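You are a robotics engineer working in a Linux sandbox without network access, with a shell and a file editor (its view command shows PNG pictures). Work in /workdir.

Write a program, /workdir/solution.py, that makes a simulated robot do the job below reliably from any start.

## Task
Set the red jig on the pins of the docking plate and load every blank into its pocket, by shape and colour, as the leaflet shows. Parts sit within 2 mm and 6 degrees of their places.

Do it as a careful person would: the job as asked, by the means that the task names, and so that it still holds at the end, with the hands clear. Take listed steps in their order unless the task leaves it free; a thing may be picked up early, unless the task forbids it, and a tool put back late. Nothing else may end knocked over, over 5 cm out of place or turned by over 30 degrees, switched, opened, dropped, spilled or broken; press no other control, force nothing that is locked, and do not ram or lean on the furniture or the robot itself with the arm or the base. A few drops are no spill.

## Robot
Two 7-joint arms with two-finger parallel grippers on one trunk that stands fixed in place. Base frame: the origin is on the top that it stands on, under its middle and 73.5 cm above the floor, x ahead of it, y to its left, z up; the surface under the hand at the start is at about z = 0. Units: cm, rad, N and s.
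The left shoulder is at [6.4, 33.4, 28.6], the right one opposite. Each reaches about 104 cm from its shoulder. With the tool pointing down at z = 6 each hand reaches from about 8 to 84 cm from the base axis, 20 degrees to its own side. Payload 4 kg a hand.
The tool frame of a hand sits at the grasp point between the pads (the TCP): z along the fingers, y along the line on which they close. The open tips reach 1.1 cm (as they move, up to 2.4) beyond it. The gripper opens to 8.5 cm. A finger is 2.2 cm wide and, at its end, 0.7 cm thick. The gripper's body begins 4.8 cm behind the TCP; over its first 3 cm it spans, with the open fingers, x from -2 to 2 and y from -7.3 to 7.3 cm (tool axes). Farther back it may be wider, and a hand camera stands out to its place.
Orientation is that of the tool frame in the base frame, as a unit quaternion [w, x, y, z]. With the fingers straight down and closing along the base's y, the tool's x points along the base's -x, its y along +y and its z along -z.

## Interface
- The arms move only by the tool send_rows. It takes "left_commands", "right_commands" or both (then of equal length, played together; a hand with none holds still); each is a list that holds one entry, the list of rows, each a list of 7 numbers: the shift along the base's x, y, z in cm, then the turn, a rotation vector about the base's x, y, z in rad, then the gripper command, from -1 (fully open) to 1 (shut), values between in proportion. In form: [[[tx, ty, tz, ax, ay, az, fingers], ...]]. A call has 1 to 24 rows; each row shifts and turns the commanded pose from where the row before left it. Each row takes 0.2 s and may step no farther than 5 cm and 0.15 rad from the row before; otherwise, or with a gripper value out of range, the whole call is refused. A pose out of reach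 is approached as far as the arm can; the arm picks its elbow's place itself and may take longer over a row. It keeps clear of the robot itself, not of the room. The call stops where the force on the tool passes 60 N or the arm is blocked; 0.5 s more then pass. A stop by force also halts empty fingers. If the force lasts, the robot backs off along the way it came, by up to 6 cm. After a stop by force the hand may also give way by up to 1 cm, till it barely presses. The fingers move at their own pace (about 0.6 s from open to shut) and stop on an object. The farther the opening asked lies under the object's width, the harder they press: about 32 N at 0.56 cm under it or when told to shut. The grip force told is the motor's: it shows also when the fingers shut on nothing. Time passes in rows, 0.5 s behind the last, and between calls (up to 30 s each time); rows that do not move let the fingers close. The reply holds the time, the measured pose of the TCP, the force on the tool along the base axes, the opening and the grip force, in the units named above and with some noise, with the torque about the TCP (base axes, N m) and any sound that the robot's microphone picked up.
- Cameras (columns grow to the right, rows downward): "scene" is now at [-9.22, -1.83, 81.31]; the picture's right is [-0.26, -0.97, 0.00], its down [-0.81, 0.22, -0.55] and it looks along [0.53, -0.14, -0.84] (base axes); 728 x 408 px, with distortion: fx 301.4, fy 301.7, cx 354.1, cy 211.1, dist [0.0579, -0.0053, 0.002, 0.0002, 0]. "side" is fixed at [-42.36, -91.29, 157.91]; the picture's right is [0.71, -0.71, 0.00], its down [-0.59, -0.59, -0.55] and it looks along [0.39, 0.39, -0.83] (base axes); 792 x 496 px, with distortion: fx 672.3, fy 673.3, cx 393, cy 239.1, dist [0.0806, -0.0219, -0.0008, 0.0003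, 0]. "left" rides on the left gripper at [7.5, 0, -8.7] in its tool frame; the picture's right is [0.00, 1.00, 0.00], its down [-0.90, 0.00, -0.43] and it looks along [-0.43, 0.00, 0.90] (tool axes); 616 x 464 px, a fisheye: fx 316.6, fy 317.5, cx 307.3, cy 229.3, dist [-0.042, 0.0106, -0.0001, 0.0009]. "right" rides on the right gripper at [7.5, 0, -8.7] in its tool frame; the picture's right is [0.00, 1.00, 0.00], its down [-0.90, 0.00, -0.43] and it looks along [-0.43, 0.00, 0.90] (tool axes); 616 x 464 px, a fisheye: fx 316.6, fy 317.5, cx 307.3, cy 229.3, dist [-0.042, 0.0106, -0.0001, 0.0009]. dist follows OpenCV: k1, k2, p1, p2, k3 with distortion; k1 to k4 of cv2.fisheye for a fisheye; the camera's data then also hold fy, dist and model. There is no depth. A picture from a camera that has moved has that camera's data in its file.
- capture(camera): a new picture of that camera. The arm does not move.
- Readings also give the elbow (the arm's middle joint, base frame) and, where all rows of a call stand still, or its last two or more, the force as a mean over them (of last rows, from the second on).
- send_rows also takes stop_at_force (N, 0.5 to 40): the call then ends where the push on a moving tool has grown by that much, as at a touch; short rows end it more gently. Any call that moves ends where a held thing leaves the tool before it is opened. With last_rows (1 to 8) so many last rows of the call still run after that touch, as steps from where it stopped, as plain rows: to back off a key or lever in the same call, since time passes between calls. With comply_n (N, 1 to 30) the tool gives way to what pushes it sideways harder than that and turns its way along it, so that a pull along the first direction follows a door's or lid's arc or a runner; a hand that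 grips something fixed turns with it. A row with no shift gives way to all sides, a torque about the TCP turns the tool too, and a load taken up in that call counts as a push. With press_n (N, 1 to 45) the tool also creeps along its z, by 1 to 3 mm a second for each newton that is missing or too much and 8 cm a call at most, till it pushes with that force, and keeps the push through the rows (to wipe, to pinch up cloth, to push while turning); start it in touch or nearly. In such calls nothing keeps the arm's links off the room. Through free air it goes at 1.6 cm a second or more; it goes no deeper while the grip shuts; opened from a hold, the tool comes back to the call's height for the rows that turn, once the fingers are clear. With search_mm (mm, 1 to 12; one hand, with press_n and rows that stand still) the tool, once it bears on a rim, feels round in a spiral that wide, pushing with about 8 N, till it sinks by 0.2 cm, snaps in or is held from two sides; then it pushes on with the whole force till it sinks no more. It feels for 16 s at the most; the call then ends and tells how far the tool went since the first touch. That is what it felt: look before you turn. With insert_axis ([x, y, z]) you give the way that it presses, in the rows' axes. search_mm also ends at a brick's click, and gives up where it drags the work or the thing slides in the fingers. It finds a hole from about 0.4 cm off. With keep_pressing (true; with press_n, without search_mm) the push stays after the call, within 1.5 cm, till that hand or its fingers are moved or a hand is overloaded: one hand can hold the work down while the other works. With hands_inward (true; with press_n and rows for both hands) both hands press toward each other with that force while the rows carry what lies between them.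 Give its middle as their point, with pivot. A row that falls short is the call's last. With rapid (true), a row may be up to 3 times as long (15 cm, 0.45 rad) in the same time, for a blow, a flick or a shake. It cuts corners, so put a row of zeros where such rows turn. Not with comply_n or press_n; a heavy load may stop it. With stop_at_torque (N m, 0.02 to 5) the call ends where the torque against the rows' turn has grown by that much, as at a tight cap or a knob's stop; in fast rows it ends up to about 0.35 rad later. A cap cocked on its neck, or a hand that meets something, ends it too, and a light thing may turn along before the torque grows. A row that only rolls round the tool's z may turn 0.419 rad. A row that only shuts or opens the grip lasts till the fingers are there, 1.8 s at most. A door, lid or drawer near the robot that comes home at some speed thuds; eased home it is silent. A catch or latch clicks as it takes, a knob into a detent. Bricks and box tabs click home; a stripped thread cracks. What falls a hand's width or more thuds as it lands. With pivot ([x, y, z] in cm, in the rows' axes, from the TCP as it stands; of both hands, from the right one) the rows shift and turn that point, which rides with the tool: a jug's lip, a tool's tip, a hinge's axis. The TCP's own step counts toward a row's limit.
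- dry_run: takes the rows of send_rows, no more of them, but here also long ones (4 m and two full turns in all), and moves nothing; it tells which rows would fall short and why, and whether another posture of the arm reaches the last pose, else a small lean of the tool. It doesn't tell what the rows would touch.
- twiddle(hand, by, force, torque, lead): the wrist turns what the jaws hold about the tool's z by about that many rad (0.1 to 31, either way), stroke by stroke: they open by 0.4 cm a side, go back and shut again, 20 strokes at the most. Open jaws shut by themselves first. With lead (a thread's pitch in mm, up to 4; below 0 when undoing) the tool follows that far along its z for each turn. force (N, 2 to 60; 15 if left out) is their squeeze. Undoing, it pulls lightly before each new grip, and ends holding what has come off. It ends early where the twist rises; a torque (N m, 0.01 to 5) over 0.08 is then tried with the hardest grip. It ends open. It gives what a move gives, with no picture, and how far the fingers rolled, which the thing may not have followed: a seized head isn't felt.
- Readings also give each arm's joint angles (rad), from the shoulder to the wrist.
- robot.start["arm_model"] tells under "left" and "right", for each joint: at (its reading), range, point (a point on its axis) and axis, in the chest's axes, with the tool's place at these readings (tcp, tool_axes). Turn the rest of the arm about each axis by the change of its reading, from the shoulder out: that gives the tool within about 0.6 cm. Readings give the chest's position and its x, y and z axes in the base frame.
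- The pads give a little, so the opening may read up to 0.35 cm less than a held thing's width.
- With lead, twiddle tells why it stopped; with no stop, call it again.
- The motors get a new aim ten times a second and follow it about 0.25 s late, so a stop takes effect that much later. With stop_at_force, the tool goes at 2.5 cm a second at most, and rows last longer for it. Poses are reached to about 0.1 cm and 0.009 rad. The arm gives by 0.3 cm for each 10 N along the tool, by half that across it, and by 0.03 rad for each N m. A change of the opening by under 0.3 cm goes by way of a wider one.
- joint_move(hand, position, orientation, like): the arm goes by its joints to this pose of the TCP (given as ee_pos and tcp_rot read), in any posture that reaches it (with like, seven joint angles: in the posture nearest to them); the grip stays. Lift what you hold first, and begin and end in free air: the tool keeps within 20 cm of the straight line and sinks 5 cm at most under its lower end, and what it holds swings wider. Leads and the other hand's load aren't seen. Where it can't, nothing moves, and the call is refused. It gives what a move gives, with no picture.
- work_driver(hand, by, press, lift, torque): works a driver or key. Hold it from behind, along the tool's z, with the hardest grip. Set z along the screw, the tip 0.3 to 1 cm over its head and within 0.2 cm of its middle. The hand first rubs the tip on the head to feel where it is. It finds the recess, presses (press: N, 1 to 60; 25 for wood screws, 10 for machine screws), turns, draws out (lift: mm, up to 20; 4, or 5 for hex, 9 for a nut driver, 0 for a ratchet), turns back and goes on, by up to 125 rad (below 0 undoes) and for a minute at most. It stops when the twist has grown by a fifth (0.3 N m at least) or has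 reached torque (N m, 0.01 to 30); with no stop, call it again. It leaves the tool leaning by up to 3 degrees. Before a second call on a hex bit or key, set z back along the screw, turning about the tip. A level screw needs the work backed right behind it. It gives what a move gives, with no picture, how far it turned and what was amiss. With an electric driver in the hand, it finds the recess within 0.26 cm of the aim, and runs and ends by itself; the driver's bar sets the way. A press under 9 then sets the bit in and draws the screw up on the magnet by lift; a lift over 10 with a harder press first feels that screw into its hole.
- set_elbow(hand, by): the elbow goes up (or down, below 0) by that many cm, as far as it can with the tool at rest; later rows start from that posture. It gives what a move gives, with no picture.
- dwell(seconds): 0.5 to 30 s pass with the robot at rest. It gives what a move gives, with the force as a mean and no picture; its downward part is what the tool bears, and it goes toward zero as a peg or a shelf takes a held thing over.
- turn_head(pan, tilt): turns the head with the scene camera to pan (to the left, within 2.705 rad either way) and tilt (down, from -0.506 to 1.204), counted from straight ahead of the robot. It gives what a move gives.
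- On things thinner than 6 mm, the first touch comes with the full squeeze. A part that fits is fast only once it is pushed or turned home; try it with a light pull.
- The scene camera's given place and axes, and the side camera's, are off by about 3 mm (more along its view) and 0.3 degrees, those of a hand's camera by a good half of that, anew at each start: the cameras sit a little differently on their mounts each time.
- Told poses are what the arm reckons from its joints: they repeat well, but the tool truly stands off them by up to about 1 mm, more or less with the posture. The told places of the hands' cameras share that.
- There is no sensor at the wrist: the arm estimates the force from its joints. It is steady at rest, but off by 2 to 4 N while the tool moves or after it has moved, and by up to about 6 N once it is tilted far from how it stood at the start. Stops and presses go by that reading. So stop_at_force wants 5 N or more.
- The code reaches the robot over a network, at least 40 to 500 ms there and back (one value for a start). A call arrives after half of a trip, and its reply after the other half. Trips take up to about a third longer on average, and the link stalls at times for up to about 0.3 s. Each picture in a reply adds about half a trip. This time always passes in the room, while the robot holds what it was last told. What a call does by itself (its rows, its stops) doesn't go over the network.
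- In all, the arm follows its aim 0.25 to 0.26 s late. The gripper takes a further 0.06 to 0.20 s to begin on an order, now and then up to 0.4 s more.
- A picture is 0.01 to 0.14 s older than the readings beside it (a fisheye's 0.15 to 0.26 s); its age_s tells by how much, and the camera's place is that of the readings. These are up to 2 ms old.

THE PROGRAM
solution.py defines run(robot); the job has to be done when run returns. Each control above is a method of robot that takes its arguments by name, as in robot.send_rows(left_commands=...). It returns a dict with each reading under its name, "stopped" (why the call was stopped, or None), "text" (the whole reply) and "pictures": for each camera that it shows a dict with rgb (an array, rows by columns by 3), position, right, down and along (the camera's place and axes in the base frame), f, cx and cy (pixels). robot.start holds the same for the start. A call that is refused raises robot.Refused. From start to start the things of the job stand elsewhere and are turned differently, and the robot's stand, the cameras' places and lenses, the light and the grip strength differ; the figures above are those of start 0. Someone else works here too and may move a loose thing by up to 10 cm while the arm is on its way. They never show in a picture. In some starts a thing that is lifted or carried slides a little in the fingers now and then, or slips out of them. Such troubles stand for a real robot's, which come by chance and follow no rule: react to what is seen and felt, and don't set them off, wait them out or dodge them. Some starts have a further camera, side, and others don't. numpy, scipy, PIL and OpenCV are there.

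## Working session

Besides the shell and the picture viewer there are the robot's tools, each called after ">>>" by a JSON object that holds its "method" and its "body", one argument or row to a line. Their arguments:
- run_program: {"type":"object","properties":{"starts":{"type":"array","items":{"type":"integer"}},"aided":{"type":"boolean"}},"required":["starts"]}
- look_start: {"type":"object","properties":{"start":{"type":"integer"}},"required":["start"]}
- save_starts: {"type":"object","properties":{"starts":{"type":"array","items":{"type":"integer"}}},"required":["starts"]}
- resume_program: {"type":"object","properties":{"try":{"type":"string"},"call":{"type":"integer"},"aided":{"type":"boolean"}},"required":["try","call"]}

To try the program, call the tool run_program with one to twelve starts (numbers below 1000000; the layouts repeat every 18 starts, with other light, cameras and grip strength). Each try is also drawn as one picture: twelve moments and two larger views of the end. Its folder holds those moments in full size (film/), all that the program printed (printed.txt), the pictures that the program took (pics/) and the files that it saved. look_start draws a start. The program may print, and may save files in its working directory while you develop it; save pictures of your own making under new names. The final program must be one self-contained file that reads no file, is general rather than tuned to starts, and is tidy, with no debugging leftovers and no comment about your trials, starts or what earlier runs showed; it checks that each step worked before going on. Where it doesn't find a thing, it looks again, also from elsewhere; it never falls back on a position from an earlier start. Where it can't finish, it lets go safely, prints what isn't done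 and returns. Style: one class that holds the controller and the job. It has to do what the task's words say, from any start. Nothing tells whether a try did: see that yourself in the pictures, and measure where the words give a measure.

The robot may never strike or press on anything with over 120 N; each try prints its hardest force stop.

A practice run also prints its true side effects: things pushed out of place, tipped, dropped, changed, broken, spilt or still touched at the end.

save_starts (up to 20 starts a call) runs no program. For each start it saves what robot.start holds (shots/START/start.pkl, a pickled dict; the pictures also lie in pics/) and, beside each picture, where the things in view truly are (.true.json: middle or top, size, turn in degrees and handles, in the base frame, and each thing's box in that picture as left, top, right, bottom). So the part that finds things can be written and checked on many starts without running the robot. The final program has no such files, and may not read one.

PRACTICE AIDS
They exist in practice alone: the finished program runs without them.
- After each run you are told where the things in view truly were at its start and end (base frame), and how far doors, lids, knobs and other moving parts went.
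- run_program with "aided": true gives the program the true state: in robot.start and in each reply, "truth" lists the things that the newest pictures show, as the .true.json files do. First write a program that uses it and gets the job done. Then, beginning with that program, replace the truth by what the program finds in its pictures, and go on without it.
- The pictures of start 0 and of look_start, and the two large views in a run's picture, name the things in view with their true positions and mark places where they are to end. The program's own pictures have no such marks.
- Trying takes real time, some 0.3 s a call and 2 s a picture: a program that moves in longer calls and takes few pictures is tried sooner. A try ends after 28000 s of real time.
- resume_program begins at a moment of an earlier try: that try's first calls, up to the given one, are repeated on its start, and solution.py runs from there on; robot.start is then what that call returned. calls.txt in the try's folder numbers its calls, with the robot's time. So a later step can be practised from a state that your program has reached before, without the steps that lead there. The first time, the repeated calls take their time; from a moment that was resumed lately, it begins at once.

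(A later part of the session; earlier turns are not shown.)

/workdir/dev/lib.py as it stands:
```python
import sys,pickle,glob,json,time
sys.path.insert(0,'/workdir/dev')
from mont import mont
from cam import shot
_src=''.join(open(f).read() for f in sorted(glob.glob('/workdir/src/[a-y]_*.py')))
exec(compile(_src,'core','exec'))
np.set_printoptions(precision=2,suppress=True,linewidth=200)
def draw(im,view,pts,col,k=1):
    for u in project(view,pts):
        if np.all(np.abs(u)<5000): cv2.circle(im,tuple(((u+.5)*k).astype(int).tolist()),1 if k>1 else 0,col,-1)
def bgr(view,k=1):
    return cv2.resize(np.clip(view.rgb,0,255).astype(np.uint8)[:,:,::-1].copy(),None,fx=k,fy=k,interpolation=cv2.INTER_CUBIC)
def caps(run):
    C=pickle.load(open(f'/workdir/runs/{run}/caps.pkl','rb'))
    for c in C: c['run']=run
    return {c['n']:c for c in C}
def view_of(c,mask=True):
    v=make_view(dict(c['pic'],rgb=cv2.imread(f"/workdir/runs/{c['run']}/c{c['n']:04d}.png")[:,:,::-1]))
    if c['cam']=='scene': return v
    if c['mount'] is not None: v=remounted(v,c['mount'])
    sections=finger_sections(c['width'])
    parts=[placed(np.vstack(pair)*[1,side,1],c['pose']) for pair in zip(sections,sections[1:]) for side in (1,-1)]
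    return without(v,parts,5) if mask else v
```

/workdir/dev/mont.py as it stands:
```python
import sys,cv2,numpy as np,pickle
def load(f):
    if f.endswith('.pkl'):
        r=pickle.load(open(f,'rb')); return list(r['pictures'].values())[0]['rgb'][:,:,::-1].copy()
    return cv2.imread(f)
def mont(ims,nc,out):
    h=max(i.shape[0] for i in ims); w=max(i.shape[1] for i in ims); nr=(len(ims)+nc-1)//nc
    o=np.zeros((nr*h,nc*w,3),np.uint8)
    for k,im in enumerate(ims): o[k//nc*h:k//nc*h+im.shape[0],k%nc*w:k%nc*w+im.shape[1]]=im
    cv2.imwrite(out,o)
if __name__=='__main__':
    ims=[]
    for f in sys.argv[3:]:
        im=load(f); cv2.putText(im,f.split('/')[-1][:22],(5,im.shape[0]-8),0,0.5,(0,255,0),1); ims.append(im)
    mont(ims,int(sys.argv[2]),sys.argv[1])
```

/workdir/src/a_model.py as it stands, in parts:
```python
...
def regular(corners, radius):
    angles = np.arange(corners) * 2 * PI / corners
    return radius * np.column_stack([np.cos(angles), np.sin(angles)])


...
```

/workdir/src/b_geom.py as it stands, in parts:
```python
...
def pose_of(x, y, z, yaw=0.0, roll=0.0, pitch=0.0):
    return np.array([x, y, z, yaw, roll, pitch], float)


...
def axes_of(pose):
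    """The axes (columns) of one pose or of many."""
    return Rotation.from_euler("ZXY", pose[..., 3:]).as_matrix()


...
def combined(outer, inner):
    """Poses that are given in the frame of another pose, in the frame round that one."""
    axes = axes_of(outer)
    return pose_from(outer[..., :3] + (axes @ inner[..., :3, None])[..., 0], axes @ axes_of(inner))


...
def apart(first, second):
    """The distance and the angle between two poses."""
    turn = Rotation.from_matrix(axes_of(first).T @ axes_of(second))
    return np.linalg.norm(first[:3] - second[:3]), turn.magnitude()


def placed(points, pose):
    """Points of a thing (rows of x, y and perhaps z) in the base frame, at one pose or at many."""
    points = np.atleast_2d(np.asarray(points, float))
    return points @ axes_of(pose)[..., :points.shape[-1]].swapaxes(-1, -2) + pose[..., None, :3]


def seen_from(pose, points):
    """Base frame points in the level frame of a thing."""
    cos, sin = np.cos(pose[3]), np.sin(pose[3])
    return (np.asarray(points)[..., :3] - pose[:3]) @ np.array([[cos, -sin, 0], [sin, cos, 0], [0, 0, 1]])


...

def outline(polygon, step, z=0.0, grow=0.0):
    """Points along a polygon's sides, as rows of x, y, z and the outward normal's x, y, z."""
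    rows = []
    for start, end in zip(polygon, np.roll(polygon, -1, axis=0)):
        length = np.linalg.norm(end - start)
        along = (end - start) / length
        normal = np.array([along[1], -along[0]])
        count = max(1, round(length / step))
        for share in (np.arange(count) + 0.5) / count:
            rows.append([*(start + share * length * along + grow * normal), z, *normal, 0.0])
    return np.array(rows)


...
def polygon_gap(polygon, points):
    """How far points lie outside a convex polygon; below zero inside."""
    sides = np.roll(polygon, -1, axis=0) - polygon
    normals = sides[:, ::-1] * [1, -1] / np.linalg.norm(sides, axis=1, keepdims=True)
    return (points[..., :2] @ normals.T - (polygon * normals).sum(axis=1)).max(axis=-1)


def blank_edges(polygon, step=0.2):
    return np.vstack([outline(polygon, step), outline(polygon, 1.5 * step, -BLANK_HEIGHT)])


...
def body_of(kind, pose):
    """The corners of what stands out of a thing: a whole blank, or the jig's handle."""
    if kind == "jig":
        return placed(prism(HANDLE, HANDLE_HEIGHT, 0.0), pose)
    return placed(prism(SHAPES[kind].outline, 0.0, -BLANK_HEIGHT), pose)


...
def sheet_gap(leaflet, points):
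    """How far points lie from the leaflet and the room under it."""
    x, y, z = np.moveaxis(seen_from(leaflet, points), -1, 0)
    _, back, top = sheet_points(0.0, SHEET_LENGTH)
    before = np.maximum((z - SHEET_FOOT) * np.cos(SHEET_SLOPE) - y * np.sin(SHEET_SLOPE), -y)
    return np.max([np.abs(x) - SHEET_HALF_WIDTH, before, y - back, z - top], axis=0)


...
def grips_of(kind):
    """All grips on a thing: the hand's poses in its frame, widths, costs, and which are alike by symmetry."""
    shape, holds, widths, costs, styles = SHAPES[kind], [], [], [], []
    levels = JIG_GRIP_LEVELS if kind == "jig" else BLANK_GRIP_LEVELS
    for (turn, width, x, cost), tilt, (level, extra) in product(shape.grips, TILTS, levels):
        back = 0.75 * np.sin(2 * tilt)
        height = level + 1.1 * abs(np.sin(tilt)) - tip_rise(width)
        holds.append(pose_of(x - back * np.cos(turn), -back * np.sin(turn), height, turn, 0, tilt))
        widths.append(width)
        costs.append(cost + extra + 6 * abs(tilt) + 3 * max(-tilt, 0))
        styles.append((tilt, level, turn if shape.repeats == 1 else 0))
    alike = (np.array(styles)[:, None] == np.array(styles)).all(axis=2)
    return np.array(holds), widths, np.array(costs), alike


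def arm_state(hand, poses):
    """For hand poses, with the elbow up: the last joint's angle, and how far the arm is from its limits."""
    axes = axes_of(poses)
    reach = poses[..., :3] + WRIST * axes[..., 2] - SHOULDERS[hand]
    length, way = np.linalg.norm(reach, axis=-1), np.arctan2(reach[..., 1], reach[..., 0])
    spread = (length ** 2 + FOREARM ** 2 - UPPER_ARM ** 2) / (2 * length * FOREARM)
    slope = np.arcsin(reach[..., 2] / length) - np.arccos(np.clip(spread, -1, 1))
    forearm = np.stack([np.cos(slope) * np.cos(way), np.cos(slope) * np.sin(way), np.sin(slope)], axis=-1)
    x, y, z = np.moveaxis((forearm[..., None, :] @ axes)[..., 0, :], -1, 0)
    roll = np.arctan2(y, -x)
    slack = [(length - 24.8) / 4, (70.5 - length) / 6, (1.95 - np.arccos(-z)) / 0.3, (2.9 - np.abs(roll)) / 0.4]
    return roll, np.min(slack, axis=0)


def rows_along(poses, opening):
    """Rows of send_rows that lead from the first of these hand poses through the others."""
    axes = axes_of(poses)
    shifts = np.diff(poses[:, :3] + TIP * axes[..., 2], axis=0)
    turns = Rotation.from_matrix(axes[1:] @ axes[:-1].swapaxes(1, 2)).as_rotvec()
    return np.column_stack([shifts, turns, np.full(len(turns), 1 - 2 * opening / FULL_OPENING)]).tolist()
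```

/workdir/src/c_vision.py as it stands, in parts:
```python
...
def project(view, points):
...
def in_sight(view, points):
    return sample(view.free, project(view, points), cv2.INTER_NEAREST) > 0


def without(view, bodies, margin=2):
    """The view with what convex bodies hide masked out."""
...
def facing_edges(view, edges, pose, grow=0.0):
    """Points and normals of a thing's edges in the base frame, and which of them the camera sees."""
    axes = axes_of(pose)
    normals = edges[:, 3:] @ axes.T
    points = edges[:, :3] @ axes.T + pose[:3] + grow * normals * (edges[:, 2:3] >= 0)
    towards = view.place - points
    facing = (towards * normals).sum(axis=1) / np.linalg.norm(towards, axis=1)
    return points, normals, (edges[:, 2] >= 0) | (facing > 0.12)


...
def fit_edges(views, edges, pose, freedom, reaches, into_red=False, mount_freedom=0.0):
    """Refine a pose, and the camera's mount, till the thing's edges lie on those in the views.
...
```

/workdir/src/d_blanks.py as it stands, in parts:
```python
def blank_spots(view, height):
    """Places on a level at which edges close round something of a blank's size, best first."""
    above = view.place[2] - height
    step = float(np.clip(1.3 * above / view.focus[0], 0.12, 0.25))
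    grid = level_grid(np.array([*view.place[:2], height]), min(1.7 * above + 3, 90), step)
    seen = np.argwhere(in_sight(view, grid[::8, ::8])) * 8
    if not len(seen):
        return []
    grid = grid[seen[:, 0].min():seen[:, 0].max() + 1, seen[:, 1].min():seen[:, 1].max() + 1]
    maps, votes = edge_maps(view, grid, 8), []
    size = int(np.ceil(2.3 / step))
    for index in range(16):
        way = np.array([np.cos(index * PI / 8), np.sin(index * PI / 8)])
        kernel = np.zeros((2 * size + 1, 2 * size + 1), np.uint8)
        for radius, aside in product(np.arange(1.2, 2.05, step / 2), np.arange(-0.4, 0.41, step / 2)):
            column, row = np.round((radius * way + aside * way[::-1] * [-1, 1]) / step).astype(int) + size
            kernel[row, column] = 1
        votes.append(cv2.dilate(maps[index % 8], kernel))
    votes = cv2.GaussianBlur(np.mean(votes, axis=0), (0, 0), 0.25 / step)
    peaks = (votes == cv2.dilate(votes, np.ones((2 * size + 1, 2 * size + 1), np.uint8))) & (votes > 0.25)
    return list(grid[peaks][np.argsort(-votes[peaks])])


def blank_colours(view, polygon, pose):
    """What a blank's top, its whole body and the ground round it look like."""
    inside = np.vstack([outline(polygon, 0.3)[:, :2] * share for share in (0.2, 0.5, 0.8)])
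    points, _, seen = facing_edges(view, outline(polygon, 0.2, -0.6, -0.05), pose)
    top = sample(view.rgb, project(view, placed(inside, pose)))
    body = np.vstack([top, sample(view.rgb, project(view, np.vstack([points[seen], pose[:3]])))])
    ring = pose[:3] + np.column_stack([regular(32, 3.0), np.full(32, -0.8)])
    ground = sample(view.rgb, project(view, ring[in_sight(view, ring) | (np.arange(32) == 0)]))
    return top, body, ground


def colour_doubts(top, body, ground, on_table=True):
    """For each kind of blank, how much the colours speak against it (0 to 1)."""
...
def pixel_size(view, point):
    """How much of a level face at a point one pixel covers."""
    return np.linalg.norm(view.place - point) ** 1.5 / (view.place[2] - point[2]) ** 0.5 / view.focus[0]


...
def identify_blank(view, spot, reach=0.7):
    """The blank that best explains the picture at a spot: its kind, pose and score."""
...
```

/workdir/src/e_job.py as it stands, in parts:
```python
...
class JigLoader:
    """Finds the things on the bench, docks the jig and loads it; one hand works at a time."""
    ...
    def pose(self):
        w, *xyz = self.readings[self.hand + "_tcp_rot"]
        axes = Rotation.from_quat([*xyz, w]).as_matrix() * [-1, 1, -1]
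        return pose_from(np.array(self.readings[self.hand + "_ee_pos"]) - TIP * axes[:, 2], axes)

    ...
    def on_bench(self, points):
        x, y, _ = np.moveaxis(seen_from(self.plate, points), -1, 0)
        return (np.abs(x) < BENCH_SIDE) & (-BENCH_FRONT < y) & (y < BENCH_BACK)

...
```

View /workdir/dev/s1.png

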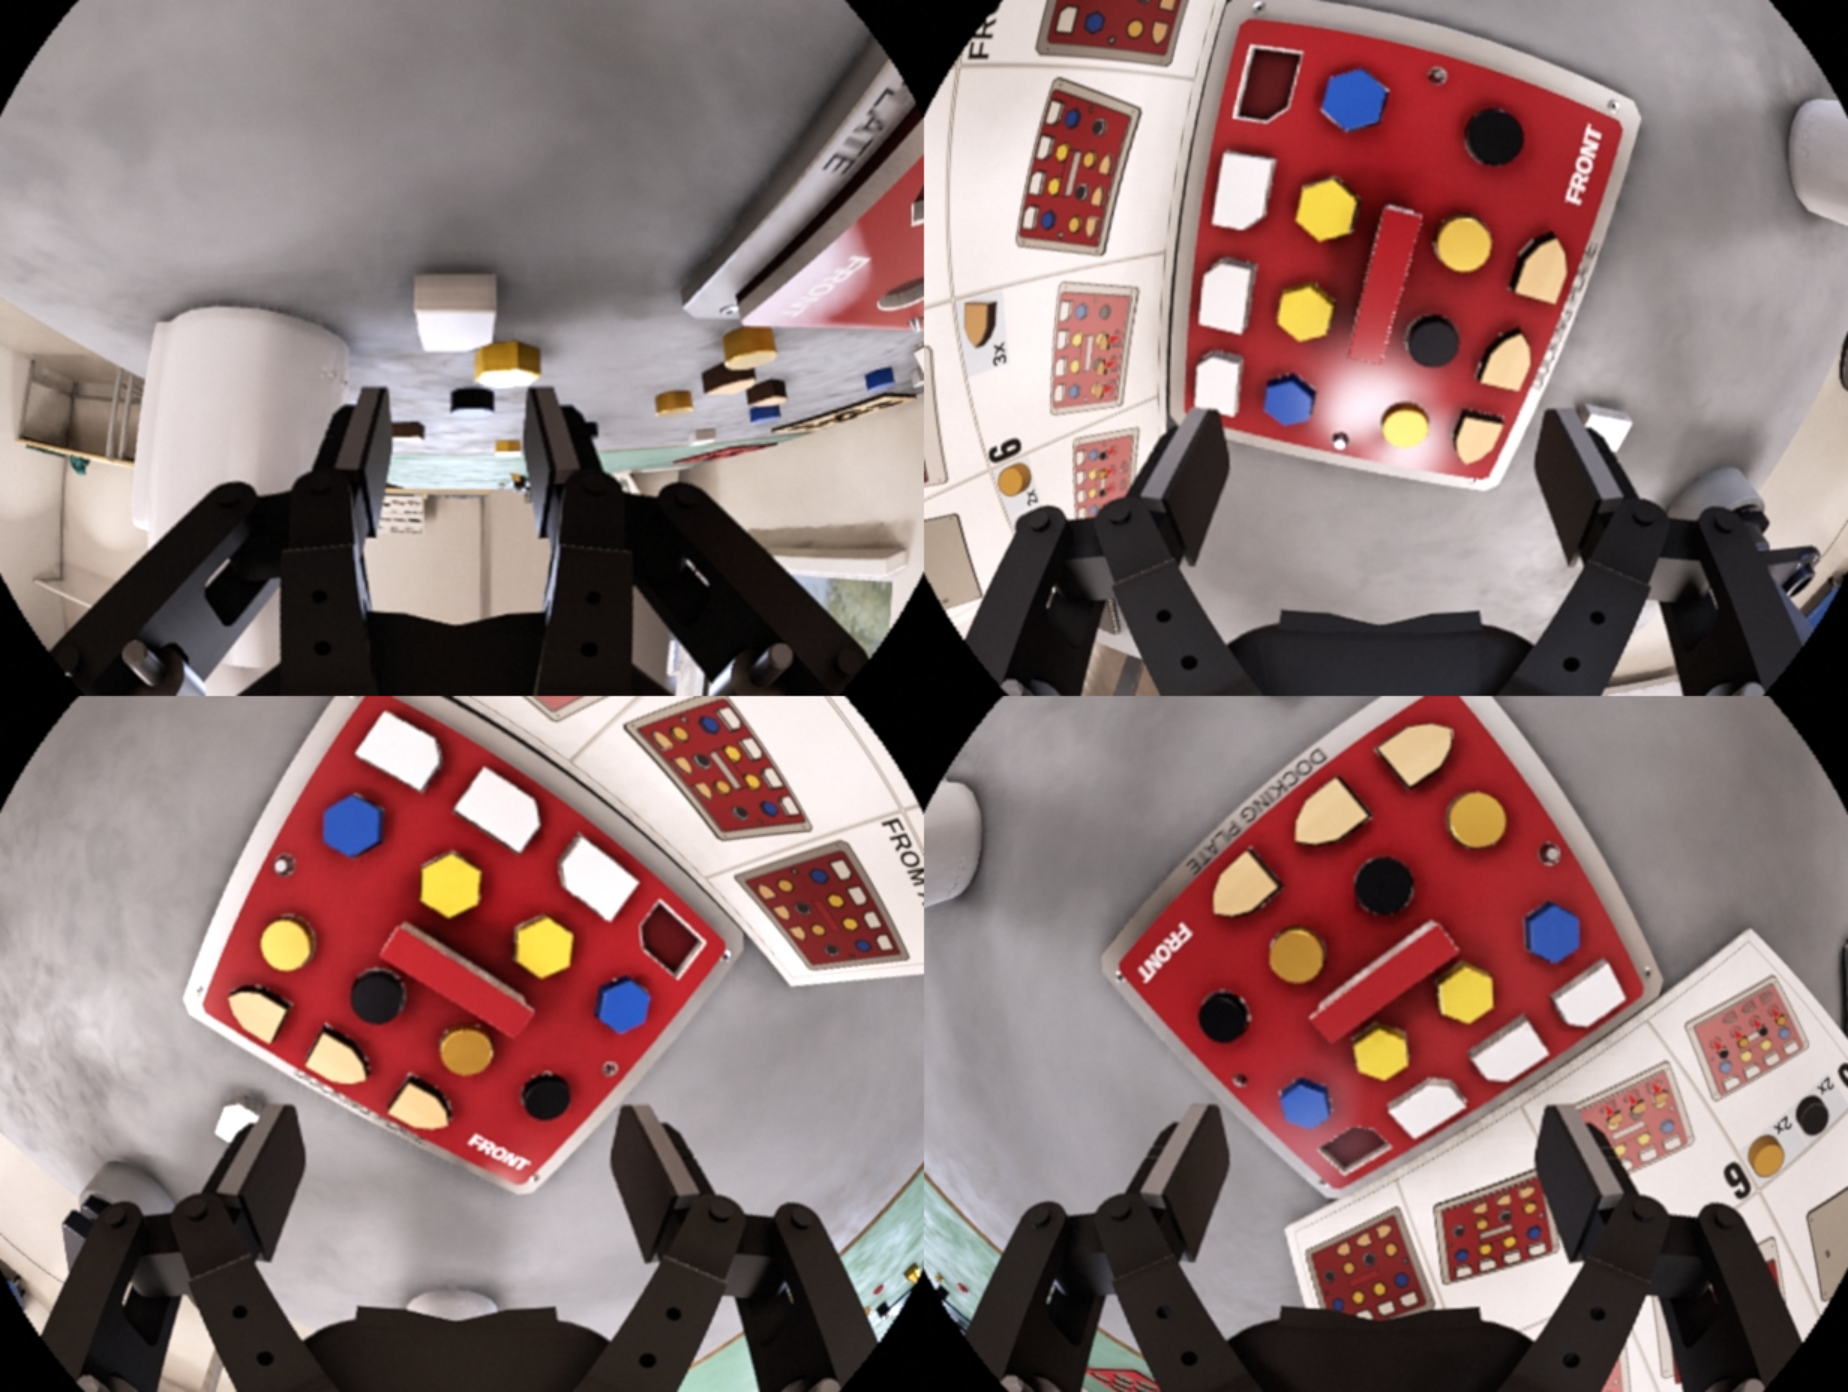

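```bash
cd /workdir && cp -r src dev/src_007 && python - <<'E'
import re
def sub(path, old, new, count=1):
    s=open(path).read(); assert old in s, (path, old); open(path,'w').write(s.replace(old,new,count))
b='src/b_geom.py'
sub(b,'''def outline(polygon, step, z=0.0, grow=0.0):
    """Points along a polygon's sides, as rows of x, y, z and the outward normal's x, y, z."""''',
'''def outline(polygon, step, z=0.0, grow=0.0, side=0):
    """Points along a polygon's sides, as rows of x, y, z, the outward normal's x, y and the side.

    With a side of 1 an edge counts only where it faces the camera, with -1 only where it doesn't.
    """''')
sub(b,"z, *normal, 0.0])","z, *normal, side])")
sub(b,"outline(polygon, 1.5 * step, -BLANK_HEIGHT)])","outline(polygon, 1.5 * step, -BLANK_HEIGHT, side=1)])")
s=open(b).read()
i=s.index('def arm_state'); j=s.index('def rows_along')
s=s[:i]+'''def arm_state(hand, poses):
    """For hand poses, with the elbow up: the last joint's roll, the upper arm's lean, and the slack to the limits."""
    axes = axes_of(poses)
    reach = poses[..., :3] + WRIST * axes[..., 2] - SHOULDERS[hand]
    length, way = np.linalg.norm(reach, axis=-1), np.arctan2(reach[..., 1], reach[..., 0])
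    spread = (length ** 2 + FOREARM ** 2 - UPPER_ARM ** 2) / (2 * length * FOREARM)
    slope = np.arcsin(reach[..., 2] / length) - np.arccos(np.clip(spread, -1, 1))
    forearm = np.stack([np.cos(slope) * np.cos(way), np.cos(slope) * np.sin(way), np.sin(slope)], axis=-1)
    upper = reach - FOREARM * forearm
    lean = np.arctan2(upper[..., 0] * np.cos(way) + upper[..., 1] * np.sin(way), upper[..., 2])
    x, y, z = np.moveaxis((forearm[..., None, :] @ axes)[..., 0, :], -1, 0)
    roll = np.arctan2(y, -x)
    slack = [(length - 24.8) / 4, (70.5 - length) / 6, (lean - 0.08) / 0.2,
             (1.95 - np.arccos(-z)) / 0.3, (2.9 - np.abs(roll)) / 0.4]
    return SimpleNamespace(roll=roll, lean=lean, slack=np.min(slack, axis=0))


'''+s[j:]
open(b,'w').write(s)
sub(b,"6 * abs(tilt) + 3 * max(-tilt, 0))","6 * abs(tilt) + 3 * max(-tilt, 0))")
c='src/c_vision.py'
sub(c,"normals = edges[:, 3:] @ axes.T","normals = edges[:, 3:5] @ axes[:, :2].T")
sub(c,"(edges[:, 2] >= 0) | (facing > 0.12)","edges[:, 5] * (facing - 0.12) >= 0")
d='src/d_blanks.py'
sub(d,"votes.append(cv2.dilate(maps[index % 8], kernel))","votes.append(cv2.dilate(maps[index % 8], kernel, borderValue=0))")
sub(d,"outline(polygon, 0.2, -0.6, -0.05), pose)","outline(polygon, 0.2, -0.6, -0.05, side=1), pose)")
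E
cat > dev/t4.py <<'E'
# score statistics of true and false detections in the labelled pictures
from lib import *
import sys
run=sys.argv[1]; C=caps(run); out=[]
J=JigLoader.__new__(JigLoader)
for n,c in C.items():
    if not any(s in c['stack'] for s in ('survey','observe')) or c['jig'] is None or not c['truth']: continue
    v=view_of(c); J.plate=c['plate']
    for spot in blank_spots(v,1.4):
        if not J.on_bench(spot) or polygon_gap(PLATE,seen_from(J.plate,spot))<0.5 or pixel_size(v,spot)>0.25: continue
        m=identify_blank(v,spot)
        T=[t for t in c['truth'] if 'blank' in t['name'] and np.hypot(*(np.array(t['centre'][:2])-m.pose[:2]))<1.5]
        out.append(dict(n=n,kind=m.kind,pose=m.pose,score=m.score,match=m.match,share=m.share,doubt=m.doubt,pixel=m.pixel,true=T[0] if T else None,cam=v.place,plate=c['plate'],leaflet=c['leaflet'],vis=in_sight(v,placed(regular(12,1.8),m.pose)).mean()))
pickle.dump(out,open(f'dev/det_{run}.pkl','wb')); print(len(out))
E
(python dev/t4.py 007_start0 > dev/t4.log 2>&1 &) ; cat > dev/t3.py <<'E'
from lib import *
C=caps('007_start0')
for ns in ((1800,1803,1806),(2081,2084,2087),(2224,2227,2230)):
    views=[view_of(C[n]) for n in ns]; jig=C[ns[0]]['jig']; row=[]
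    views=[without(v,[body_of('jig',jig)]) for v in views]
    for i,(kind,x,y,turn) in enumerate(POCKETS):
        t=combined(jig,pose_of(x,y,0.8,turn))
        f=fit_edges(views,outline(SHAPES[kind].outline,0.2,side=-1),t,[.1,.1,.2,.03*(SHAPES[kind] is not ROUND),.1,.1],(4,3,2))
        row.append('%s %.2f/%.2f/%.2f'%(kind[:3],f.share,*apart(f.pose,t)))
    print(' | '.join(row))
E
python dev/t3.py
```

```text
whi 1.00/0.09/0.01 | whi 1.00/0.05/0.02 | whi 1.00/0.13/0.01 | whi 0.73/0.41/0.06 | blu 0.99/0.05/0.04 | yel 1.00/0.08/0.04 | yel 1.00/0.06/0.04 | blu 0.92/0.10/0.04 | gol 0.98/0.10/0.05 | bla 0.93/0.20/0.06 | gol 0.93/0.09/0.03 | bla 0.89/0.20/0.10 | bee 1.00/0.02/0.03 | bee 1.00/0.10/0.02 | bee 1.00/0.12/0.01
whi 1.00/0.08/0.02 | whi 1.00/0.10/0.02 | whi 0.99/0.14/0.04 | whi 1.00/0.07/0.03 | blu 0.95/0.07/0.01 | yel 1.00/0.10/0.02 | yel 1.00/0.11/0.00 | blu 0.92/0.11/0.03 | gol 0.98/0.10/0.03 | bla 0.88/0.18/0.05 | gol 0.93/0.07/0.03 | bla 0.88/0.21/0.08 | bee 1.00/0.03/0.03 | bee 1.00/0.09/0.05 | bee 1.00/0.11/0.03
whi 0.99/0.11/0.03 | whi 1.00/0.07/0.02 | whi 1.00/0.13/0.03 | whi 1.00/0.04/0.01 | blu 0.95/0.09/0.02 | yel 1.00/0.09/0.05 | yel 1.00/0.05/0.03 | blu 0.92/0.08/0.03 | gol 0.95/0.09/0.00 | bla 0.95/0.20/0.08 | gol 0.93/0.14/0.03 | bla 0.93/0.23/0.09 | bee 1.00/0.09/0.02 | bee 1.00/0.14/0.04 | bee 1.00/0.13/0.03
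```

```bash
cd /workdir && cat > dev/t3.py <<'E'
from lib import *
C=caps('007_start0')
ns=(1800,1803,1806)
views=[view_of(C[n]) for n in ns]; jig=C[ns[0]]['jig']
views=[without(v,[body_of('jig',jig)]) for v in views]
ims=[]
for i,(kind,x,y,turn) in enumerate(POCKETS):
    t=combined(jig,pose_of(x,y,0.8,turn))
    f=fit_edges(views,outline(SHAPES[kind].outline,0.2,side=-1),t,[.1,.1,.2,.03*(SHAPES[kind] is not ROUND),.1,.1],(4,3,2))
    print(kind,(f.pose-t),[round(colour_doubts(*blank_colours(v,SHAPES[kind].outline,t),False)[kind],2) for v in views])
    if i in (9,11,10,3):
        for v in views:
            im=bgr(v,8); p,_,s=facing_edges(v,outline(SHAPES[kind].outline,0.2,side=-1),t); draw(im,v,p[s],(0,255,0),8)
            u=(project(v,t[:3])*8).astype(int); ims.append(im[max(u[1]-220,0):,max(u[0]-220,0):][:440,:440])
cv2.imwrite('dev/s1.png',np.vstack([np.hstack(ims[k::3]) for k in range(3)]))
E
python dev/t3.py
```

```text
white [-0.07 -0.02 -0.03 -0.   -0.01  0.01] [0.04, 0.09, 0.06]
white [-0.02  0.04 -0.   -0.   -0.02 -0.  ] [0.04, 0.06, 0.04]
white [-0.11 -0.04 -0.04  0.01 -0.   -0.01] [0.06, 0.11, 0.06]
white [-0.04  0.09 -0.4  -0.02  0.04  0.04] [1.0, 1.0, 1.0]
blue [-0.03  0.02 -0.03  0.01  0.01  0.03] [0.0, 0.0, 0.0]
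yellow [-0.05 -0.04 -0.05  0.   -0.01  0.04] [0.0, 0.0, 0.0]
yellow [-0.02  0.01 -0.06 -0.   -0.04 -0.02] [0.0, 0.0, 0.0]
blue [-0.05  0.03 -0.08  0.    0.01 -0.04] [0.0, 0.0, 0.0]
gold [-0.06  0.   -0.08  0.   -0.04  0.03] [0.0, 0.0, 0.0]
black [-0.11  0.06 -0.15  0.    0.   -0.06] [0.0, 0.0, 0.0]
gold [-0.03  0.   -0.09  0.   -0.02  0.01] [0.0, 0.0, 0.0]
black [-0.01 -0.02 -0.2   0.   -0.1   0.01] [0.0, 0.0, 0.04]
beech [-0.01 -0.02 -0.    0.01  0.03  0.01] [0.36, 0.38, 0.2]
beech [-0.06 -0.07 -0.04 -0.   -0.02 -0.  ] [0.27, 0.27, 0.15]
beech [-0.11  0.02 -0.02 -0.   -0.01  0.01] [0.0, 0.0, 0.0]
```

View /workdir/dev/s1.png

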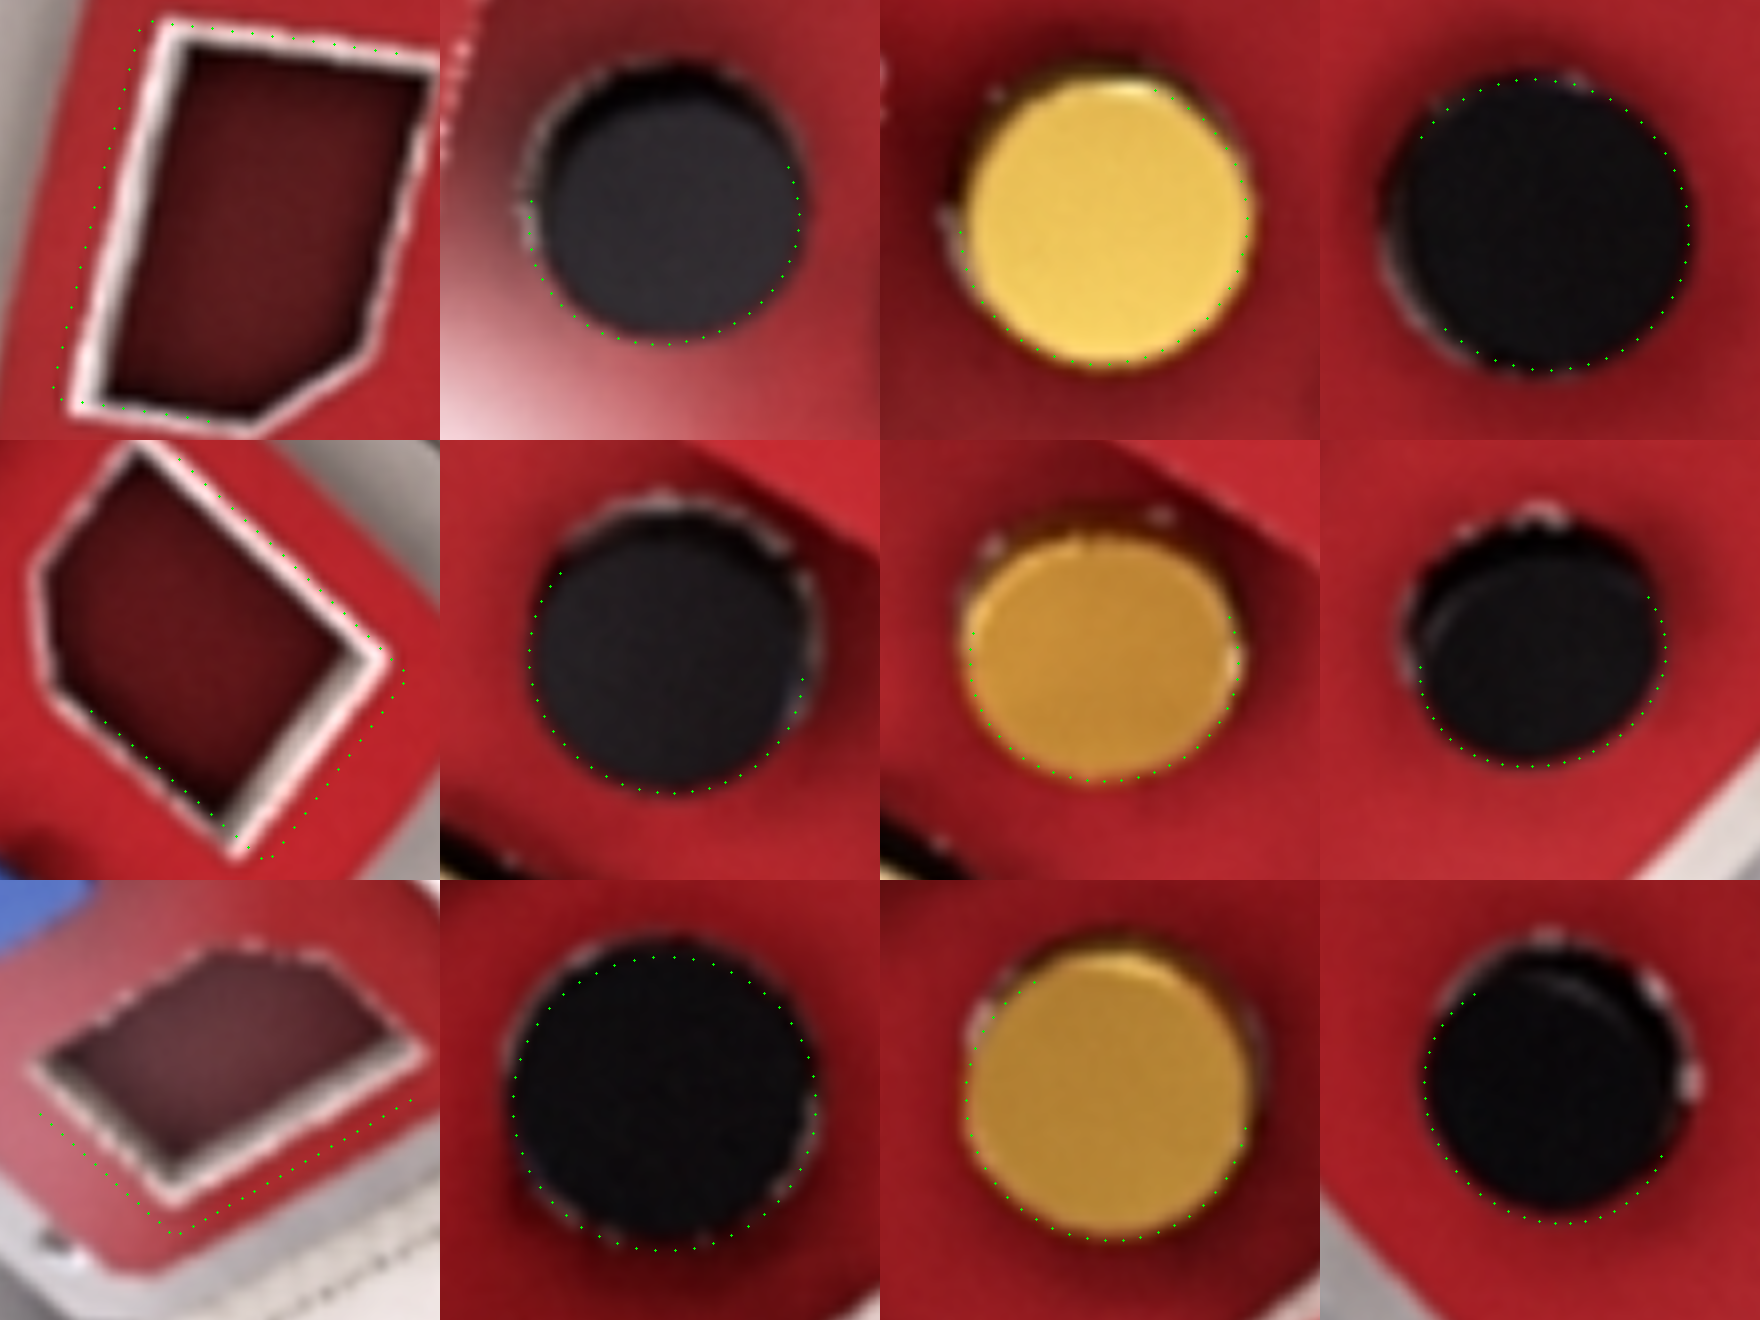

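```bash
cd /workdir && sleep 100; cat dev/t4.log; cat > dev/t5.py <<'E'
from lib import *
import sys
D=sum([pickle.load(open(f'dev/det_{r}.pkl','rb')) for r in sys.argv[1:]],[])
T=[d for d in D if d['true']]; F=[d for d in D if not d['true']]
ok=[d for d in T if d['true']['name'].startswith(d['kind'])]
print(len(T),len(ok),len(F))
for lo,hi in ((0,.06),(.06,.1),(.1,.15),(.15,.2),(.2,.25)):
    s=[d['score'] for d in ok if lo<=d['pixel']<hi]; f=[d['score'] for d in F if lo<=d['pixel']<hi]; w=[d['score'] for d in T if lo<=d['pixel']<hi and not d['true']['name'].startswith(d['kind'])]
    print(lo,hi,'true',len(s),np.percentile(s,[0,5,20,50]) if s else '', 'wrong',np.sort(w)[::-1][:6],'false',len(f),np.sort(f)[::-1][:8])
for d in sorted(F,key=lambda d:-d['score'])[:30]: print(d['n'],d['kind'],d['pose'][:2],'%.2f m%.2f s%.2f d%.2f px%.2f vis%.2f'%(d['score'],d['match'],d['share'],d['doubt'],d['pixel'],d['vis']),'sheet %.1f'%sheet_gap(d['leaflet'],np.linspace(d['pose'][:3],d['cam'],30)).min())
E
python dev/t5.py 007_start0
```

```text
2758
168 163 2590
0 0.06 true 64 [0.38 0.78 0.87 0.91] wrong [0.44] false 51 [0.4  0.34 0.33 0.21 0.21 0.19 0.19 0.16]
0.06 0.1 true 34 [0.59 0.7  0.79 0.87] wrong [] false 392 [0.58 0.53 0.45 0.45 0.44 0.44 0.43 0.41]
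0.1 0.15 true 50 [0.52 0.6  0.78 0.87] wrong [] false 1168 [0.58 0.58 0.56 0.55 0.55 0.54 0.54 0.53]
0.15 0.2 true 12 [0.75 0.75 0.77 0.85] wrong [0.91 0.89 0.48] false 693 [0.72 0.56 0.54 0.52 0.52 0.52 0.51 0.51]
0.2 0.25 true 3 [0.81 0.81 0.82 0.85] wrong [0.89] false 286 [0.63 0.55 0.53 0.52 0.51 0.51 0.51 0.51]
1968 black [64.98  4.07] 0.72 m0.73 s0.71 d0.00 px0.16 vis0.92 sheet -4.7
2130 white [ 51.17 -11.75] 0.63 m0.47 s0.78 d0.00 px0.25 vis1.00 sheet -1.9
1987 white [ 49.03 -31.63] 0.58 m0.54 s0.62 d0.00 px0.11 vis1.00 sheet -0.9
2038 white [ 65.92 -31.8 ] 0.58 m0.54 s0.62 d0.00 px0.10 vis1.00 sheet 0.1
1858 white [ 49.65 -31.65] 0.58 m0.47 s0.68 d0.00 px0.12 vis1.00 sheet -1.4
2161 white [ 48.93 -31.56] 0.56 m0.55 s0.58 d0.00 px0.10 vis1.00 sheet -0.8
2124 white [ 49.73 -32.3 ] 0.56 m0.40 s0.72 d0.00 px0.15 vis1.00 sheet -0.9
2064 white [ 49.69 -13.34] 0.55 m0.48 s0.70 d0.07 px0.23 vis1.00 sheet -0.7
2145 black [-6.01  1.66] 0.55 m0.38 s0.72 d0.00 px0.14 vis1.00 sheet 43.0
2121 white [ 49.4  -20.19] 0.55 m0.51 s0.58 d0.00 px0.12 vis0.92 sheet -0.7
2072 white [ 49.8  -30.32] 0.54 m0.45 s0.63 d0.00 px0.13 vis1.00 sheet -1.5
1982 black [-3.83  1.07] 0.54 m0.35 s0.72 d0.00 px0.16 vis1.00 sheet 36.7
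1700 white [ 49.63 -30.63] 0.54 m0.46 s0.61 d0.00 px0.13 vis1.00 sheet -1.4
2127 white [ 65.94 -31.91] 0.53 m0.50 s0.57 d0.00 px0.10 vis1.00 sheet 0.9
1842 black [-6.15  1.44] 0.53 m0.34 s0.72 d0.00 px0.14 vis1.00 sheet 43.0
2190 white [49.54 -8.55] 0.53 m0.43 s0.63 d0.00 px0.22 vis1.00 sheet -0.3
1979 white [55.52  7.7 ] 0.53 m0.36 s0.71 d0.00 px0.12 vis0.75 sheet -0.8
2130 white [ 65.88 -32.68] 0.53 m0.46 s0.59 d0.00 px0.14 vis1.00 sheet 2.9
2179 black [-6.74 -0.59] 0.53 m0.39 s0.66 d0.00 px0.13 vis1.00 sheet 40.8
2121 white [ 49.45 -11.33] 0.52 m0.39 s0.66 d0.00 px0.15 vis1.00 sheet -0.4
1566 white [ -9.73 -36.5 ] 0.52 m0.36 s0.69 d0.00 px0.18 vis1.00 sheet 50.4
2061 white [49.44  7.38] 0.52 m0.41 s0.63 d0.00 px0.14 vis1.00 sheet 0.4
391 gold [ 18.53 -32.17] 0.52 m0.27 s0.77 d0.00 px0.13 vis0.58 sheet 26.5
137 white [ -8.21 -21.96] 0.52 m0.45 s0.59 d0.00 px0.16 vis1.00 sheet 35.0
127 white [ 54.48 -17.82] 0.52 m0.44 s0.71 d0.12 px0.15 vis1.00 sheet -5.0
617 yellow [ 18.48 -32.15] 0.52 m0.27 s0.77 d0.00 px0.13 vis0.58 sheet 26.5
2041 white [ 50.75 -17.29] 0.52 m0.44 s0.60 d0.00 px0.21 vis0.83 sheet -1.8
551 yellow [ 18.53 -32.25] 0.52 m0.27 s0.76 d0.00 px0.13 vis0.58 sheet 26.6
1887 white [50.33  5.35] 0.51 m0.40 s0.63 d0.00 px0.17 vis1.00 sheet -0.4
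2185 black [-6.73 -0.01] 0.51 m0.39 s0.64 d0.00 px0.14 vis1.00 sheet 41.7
```

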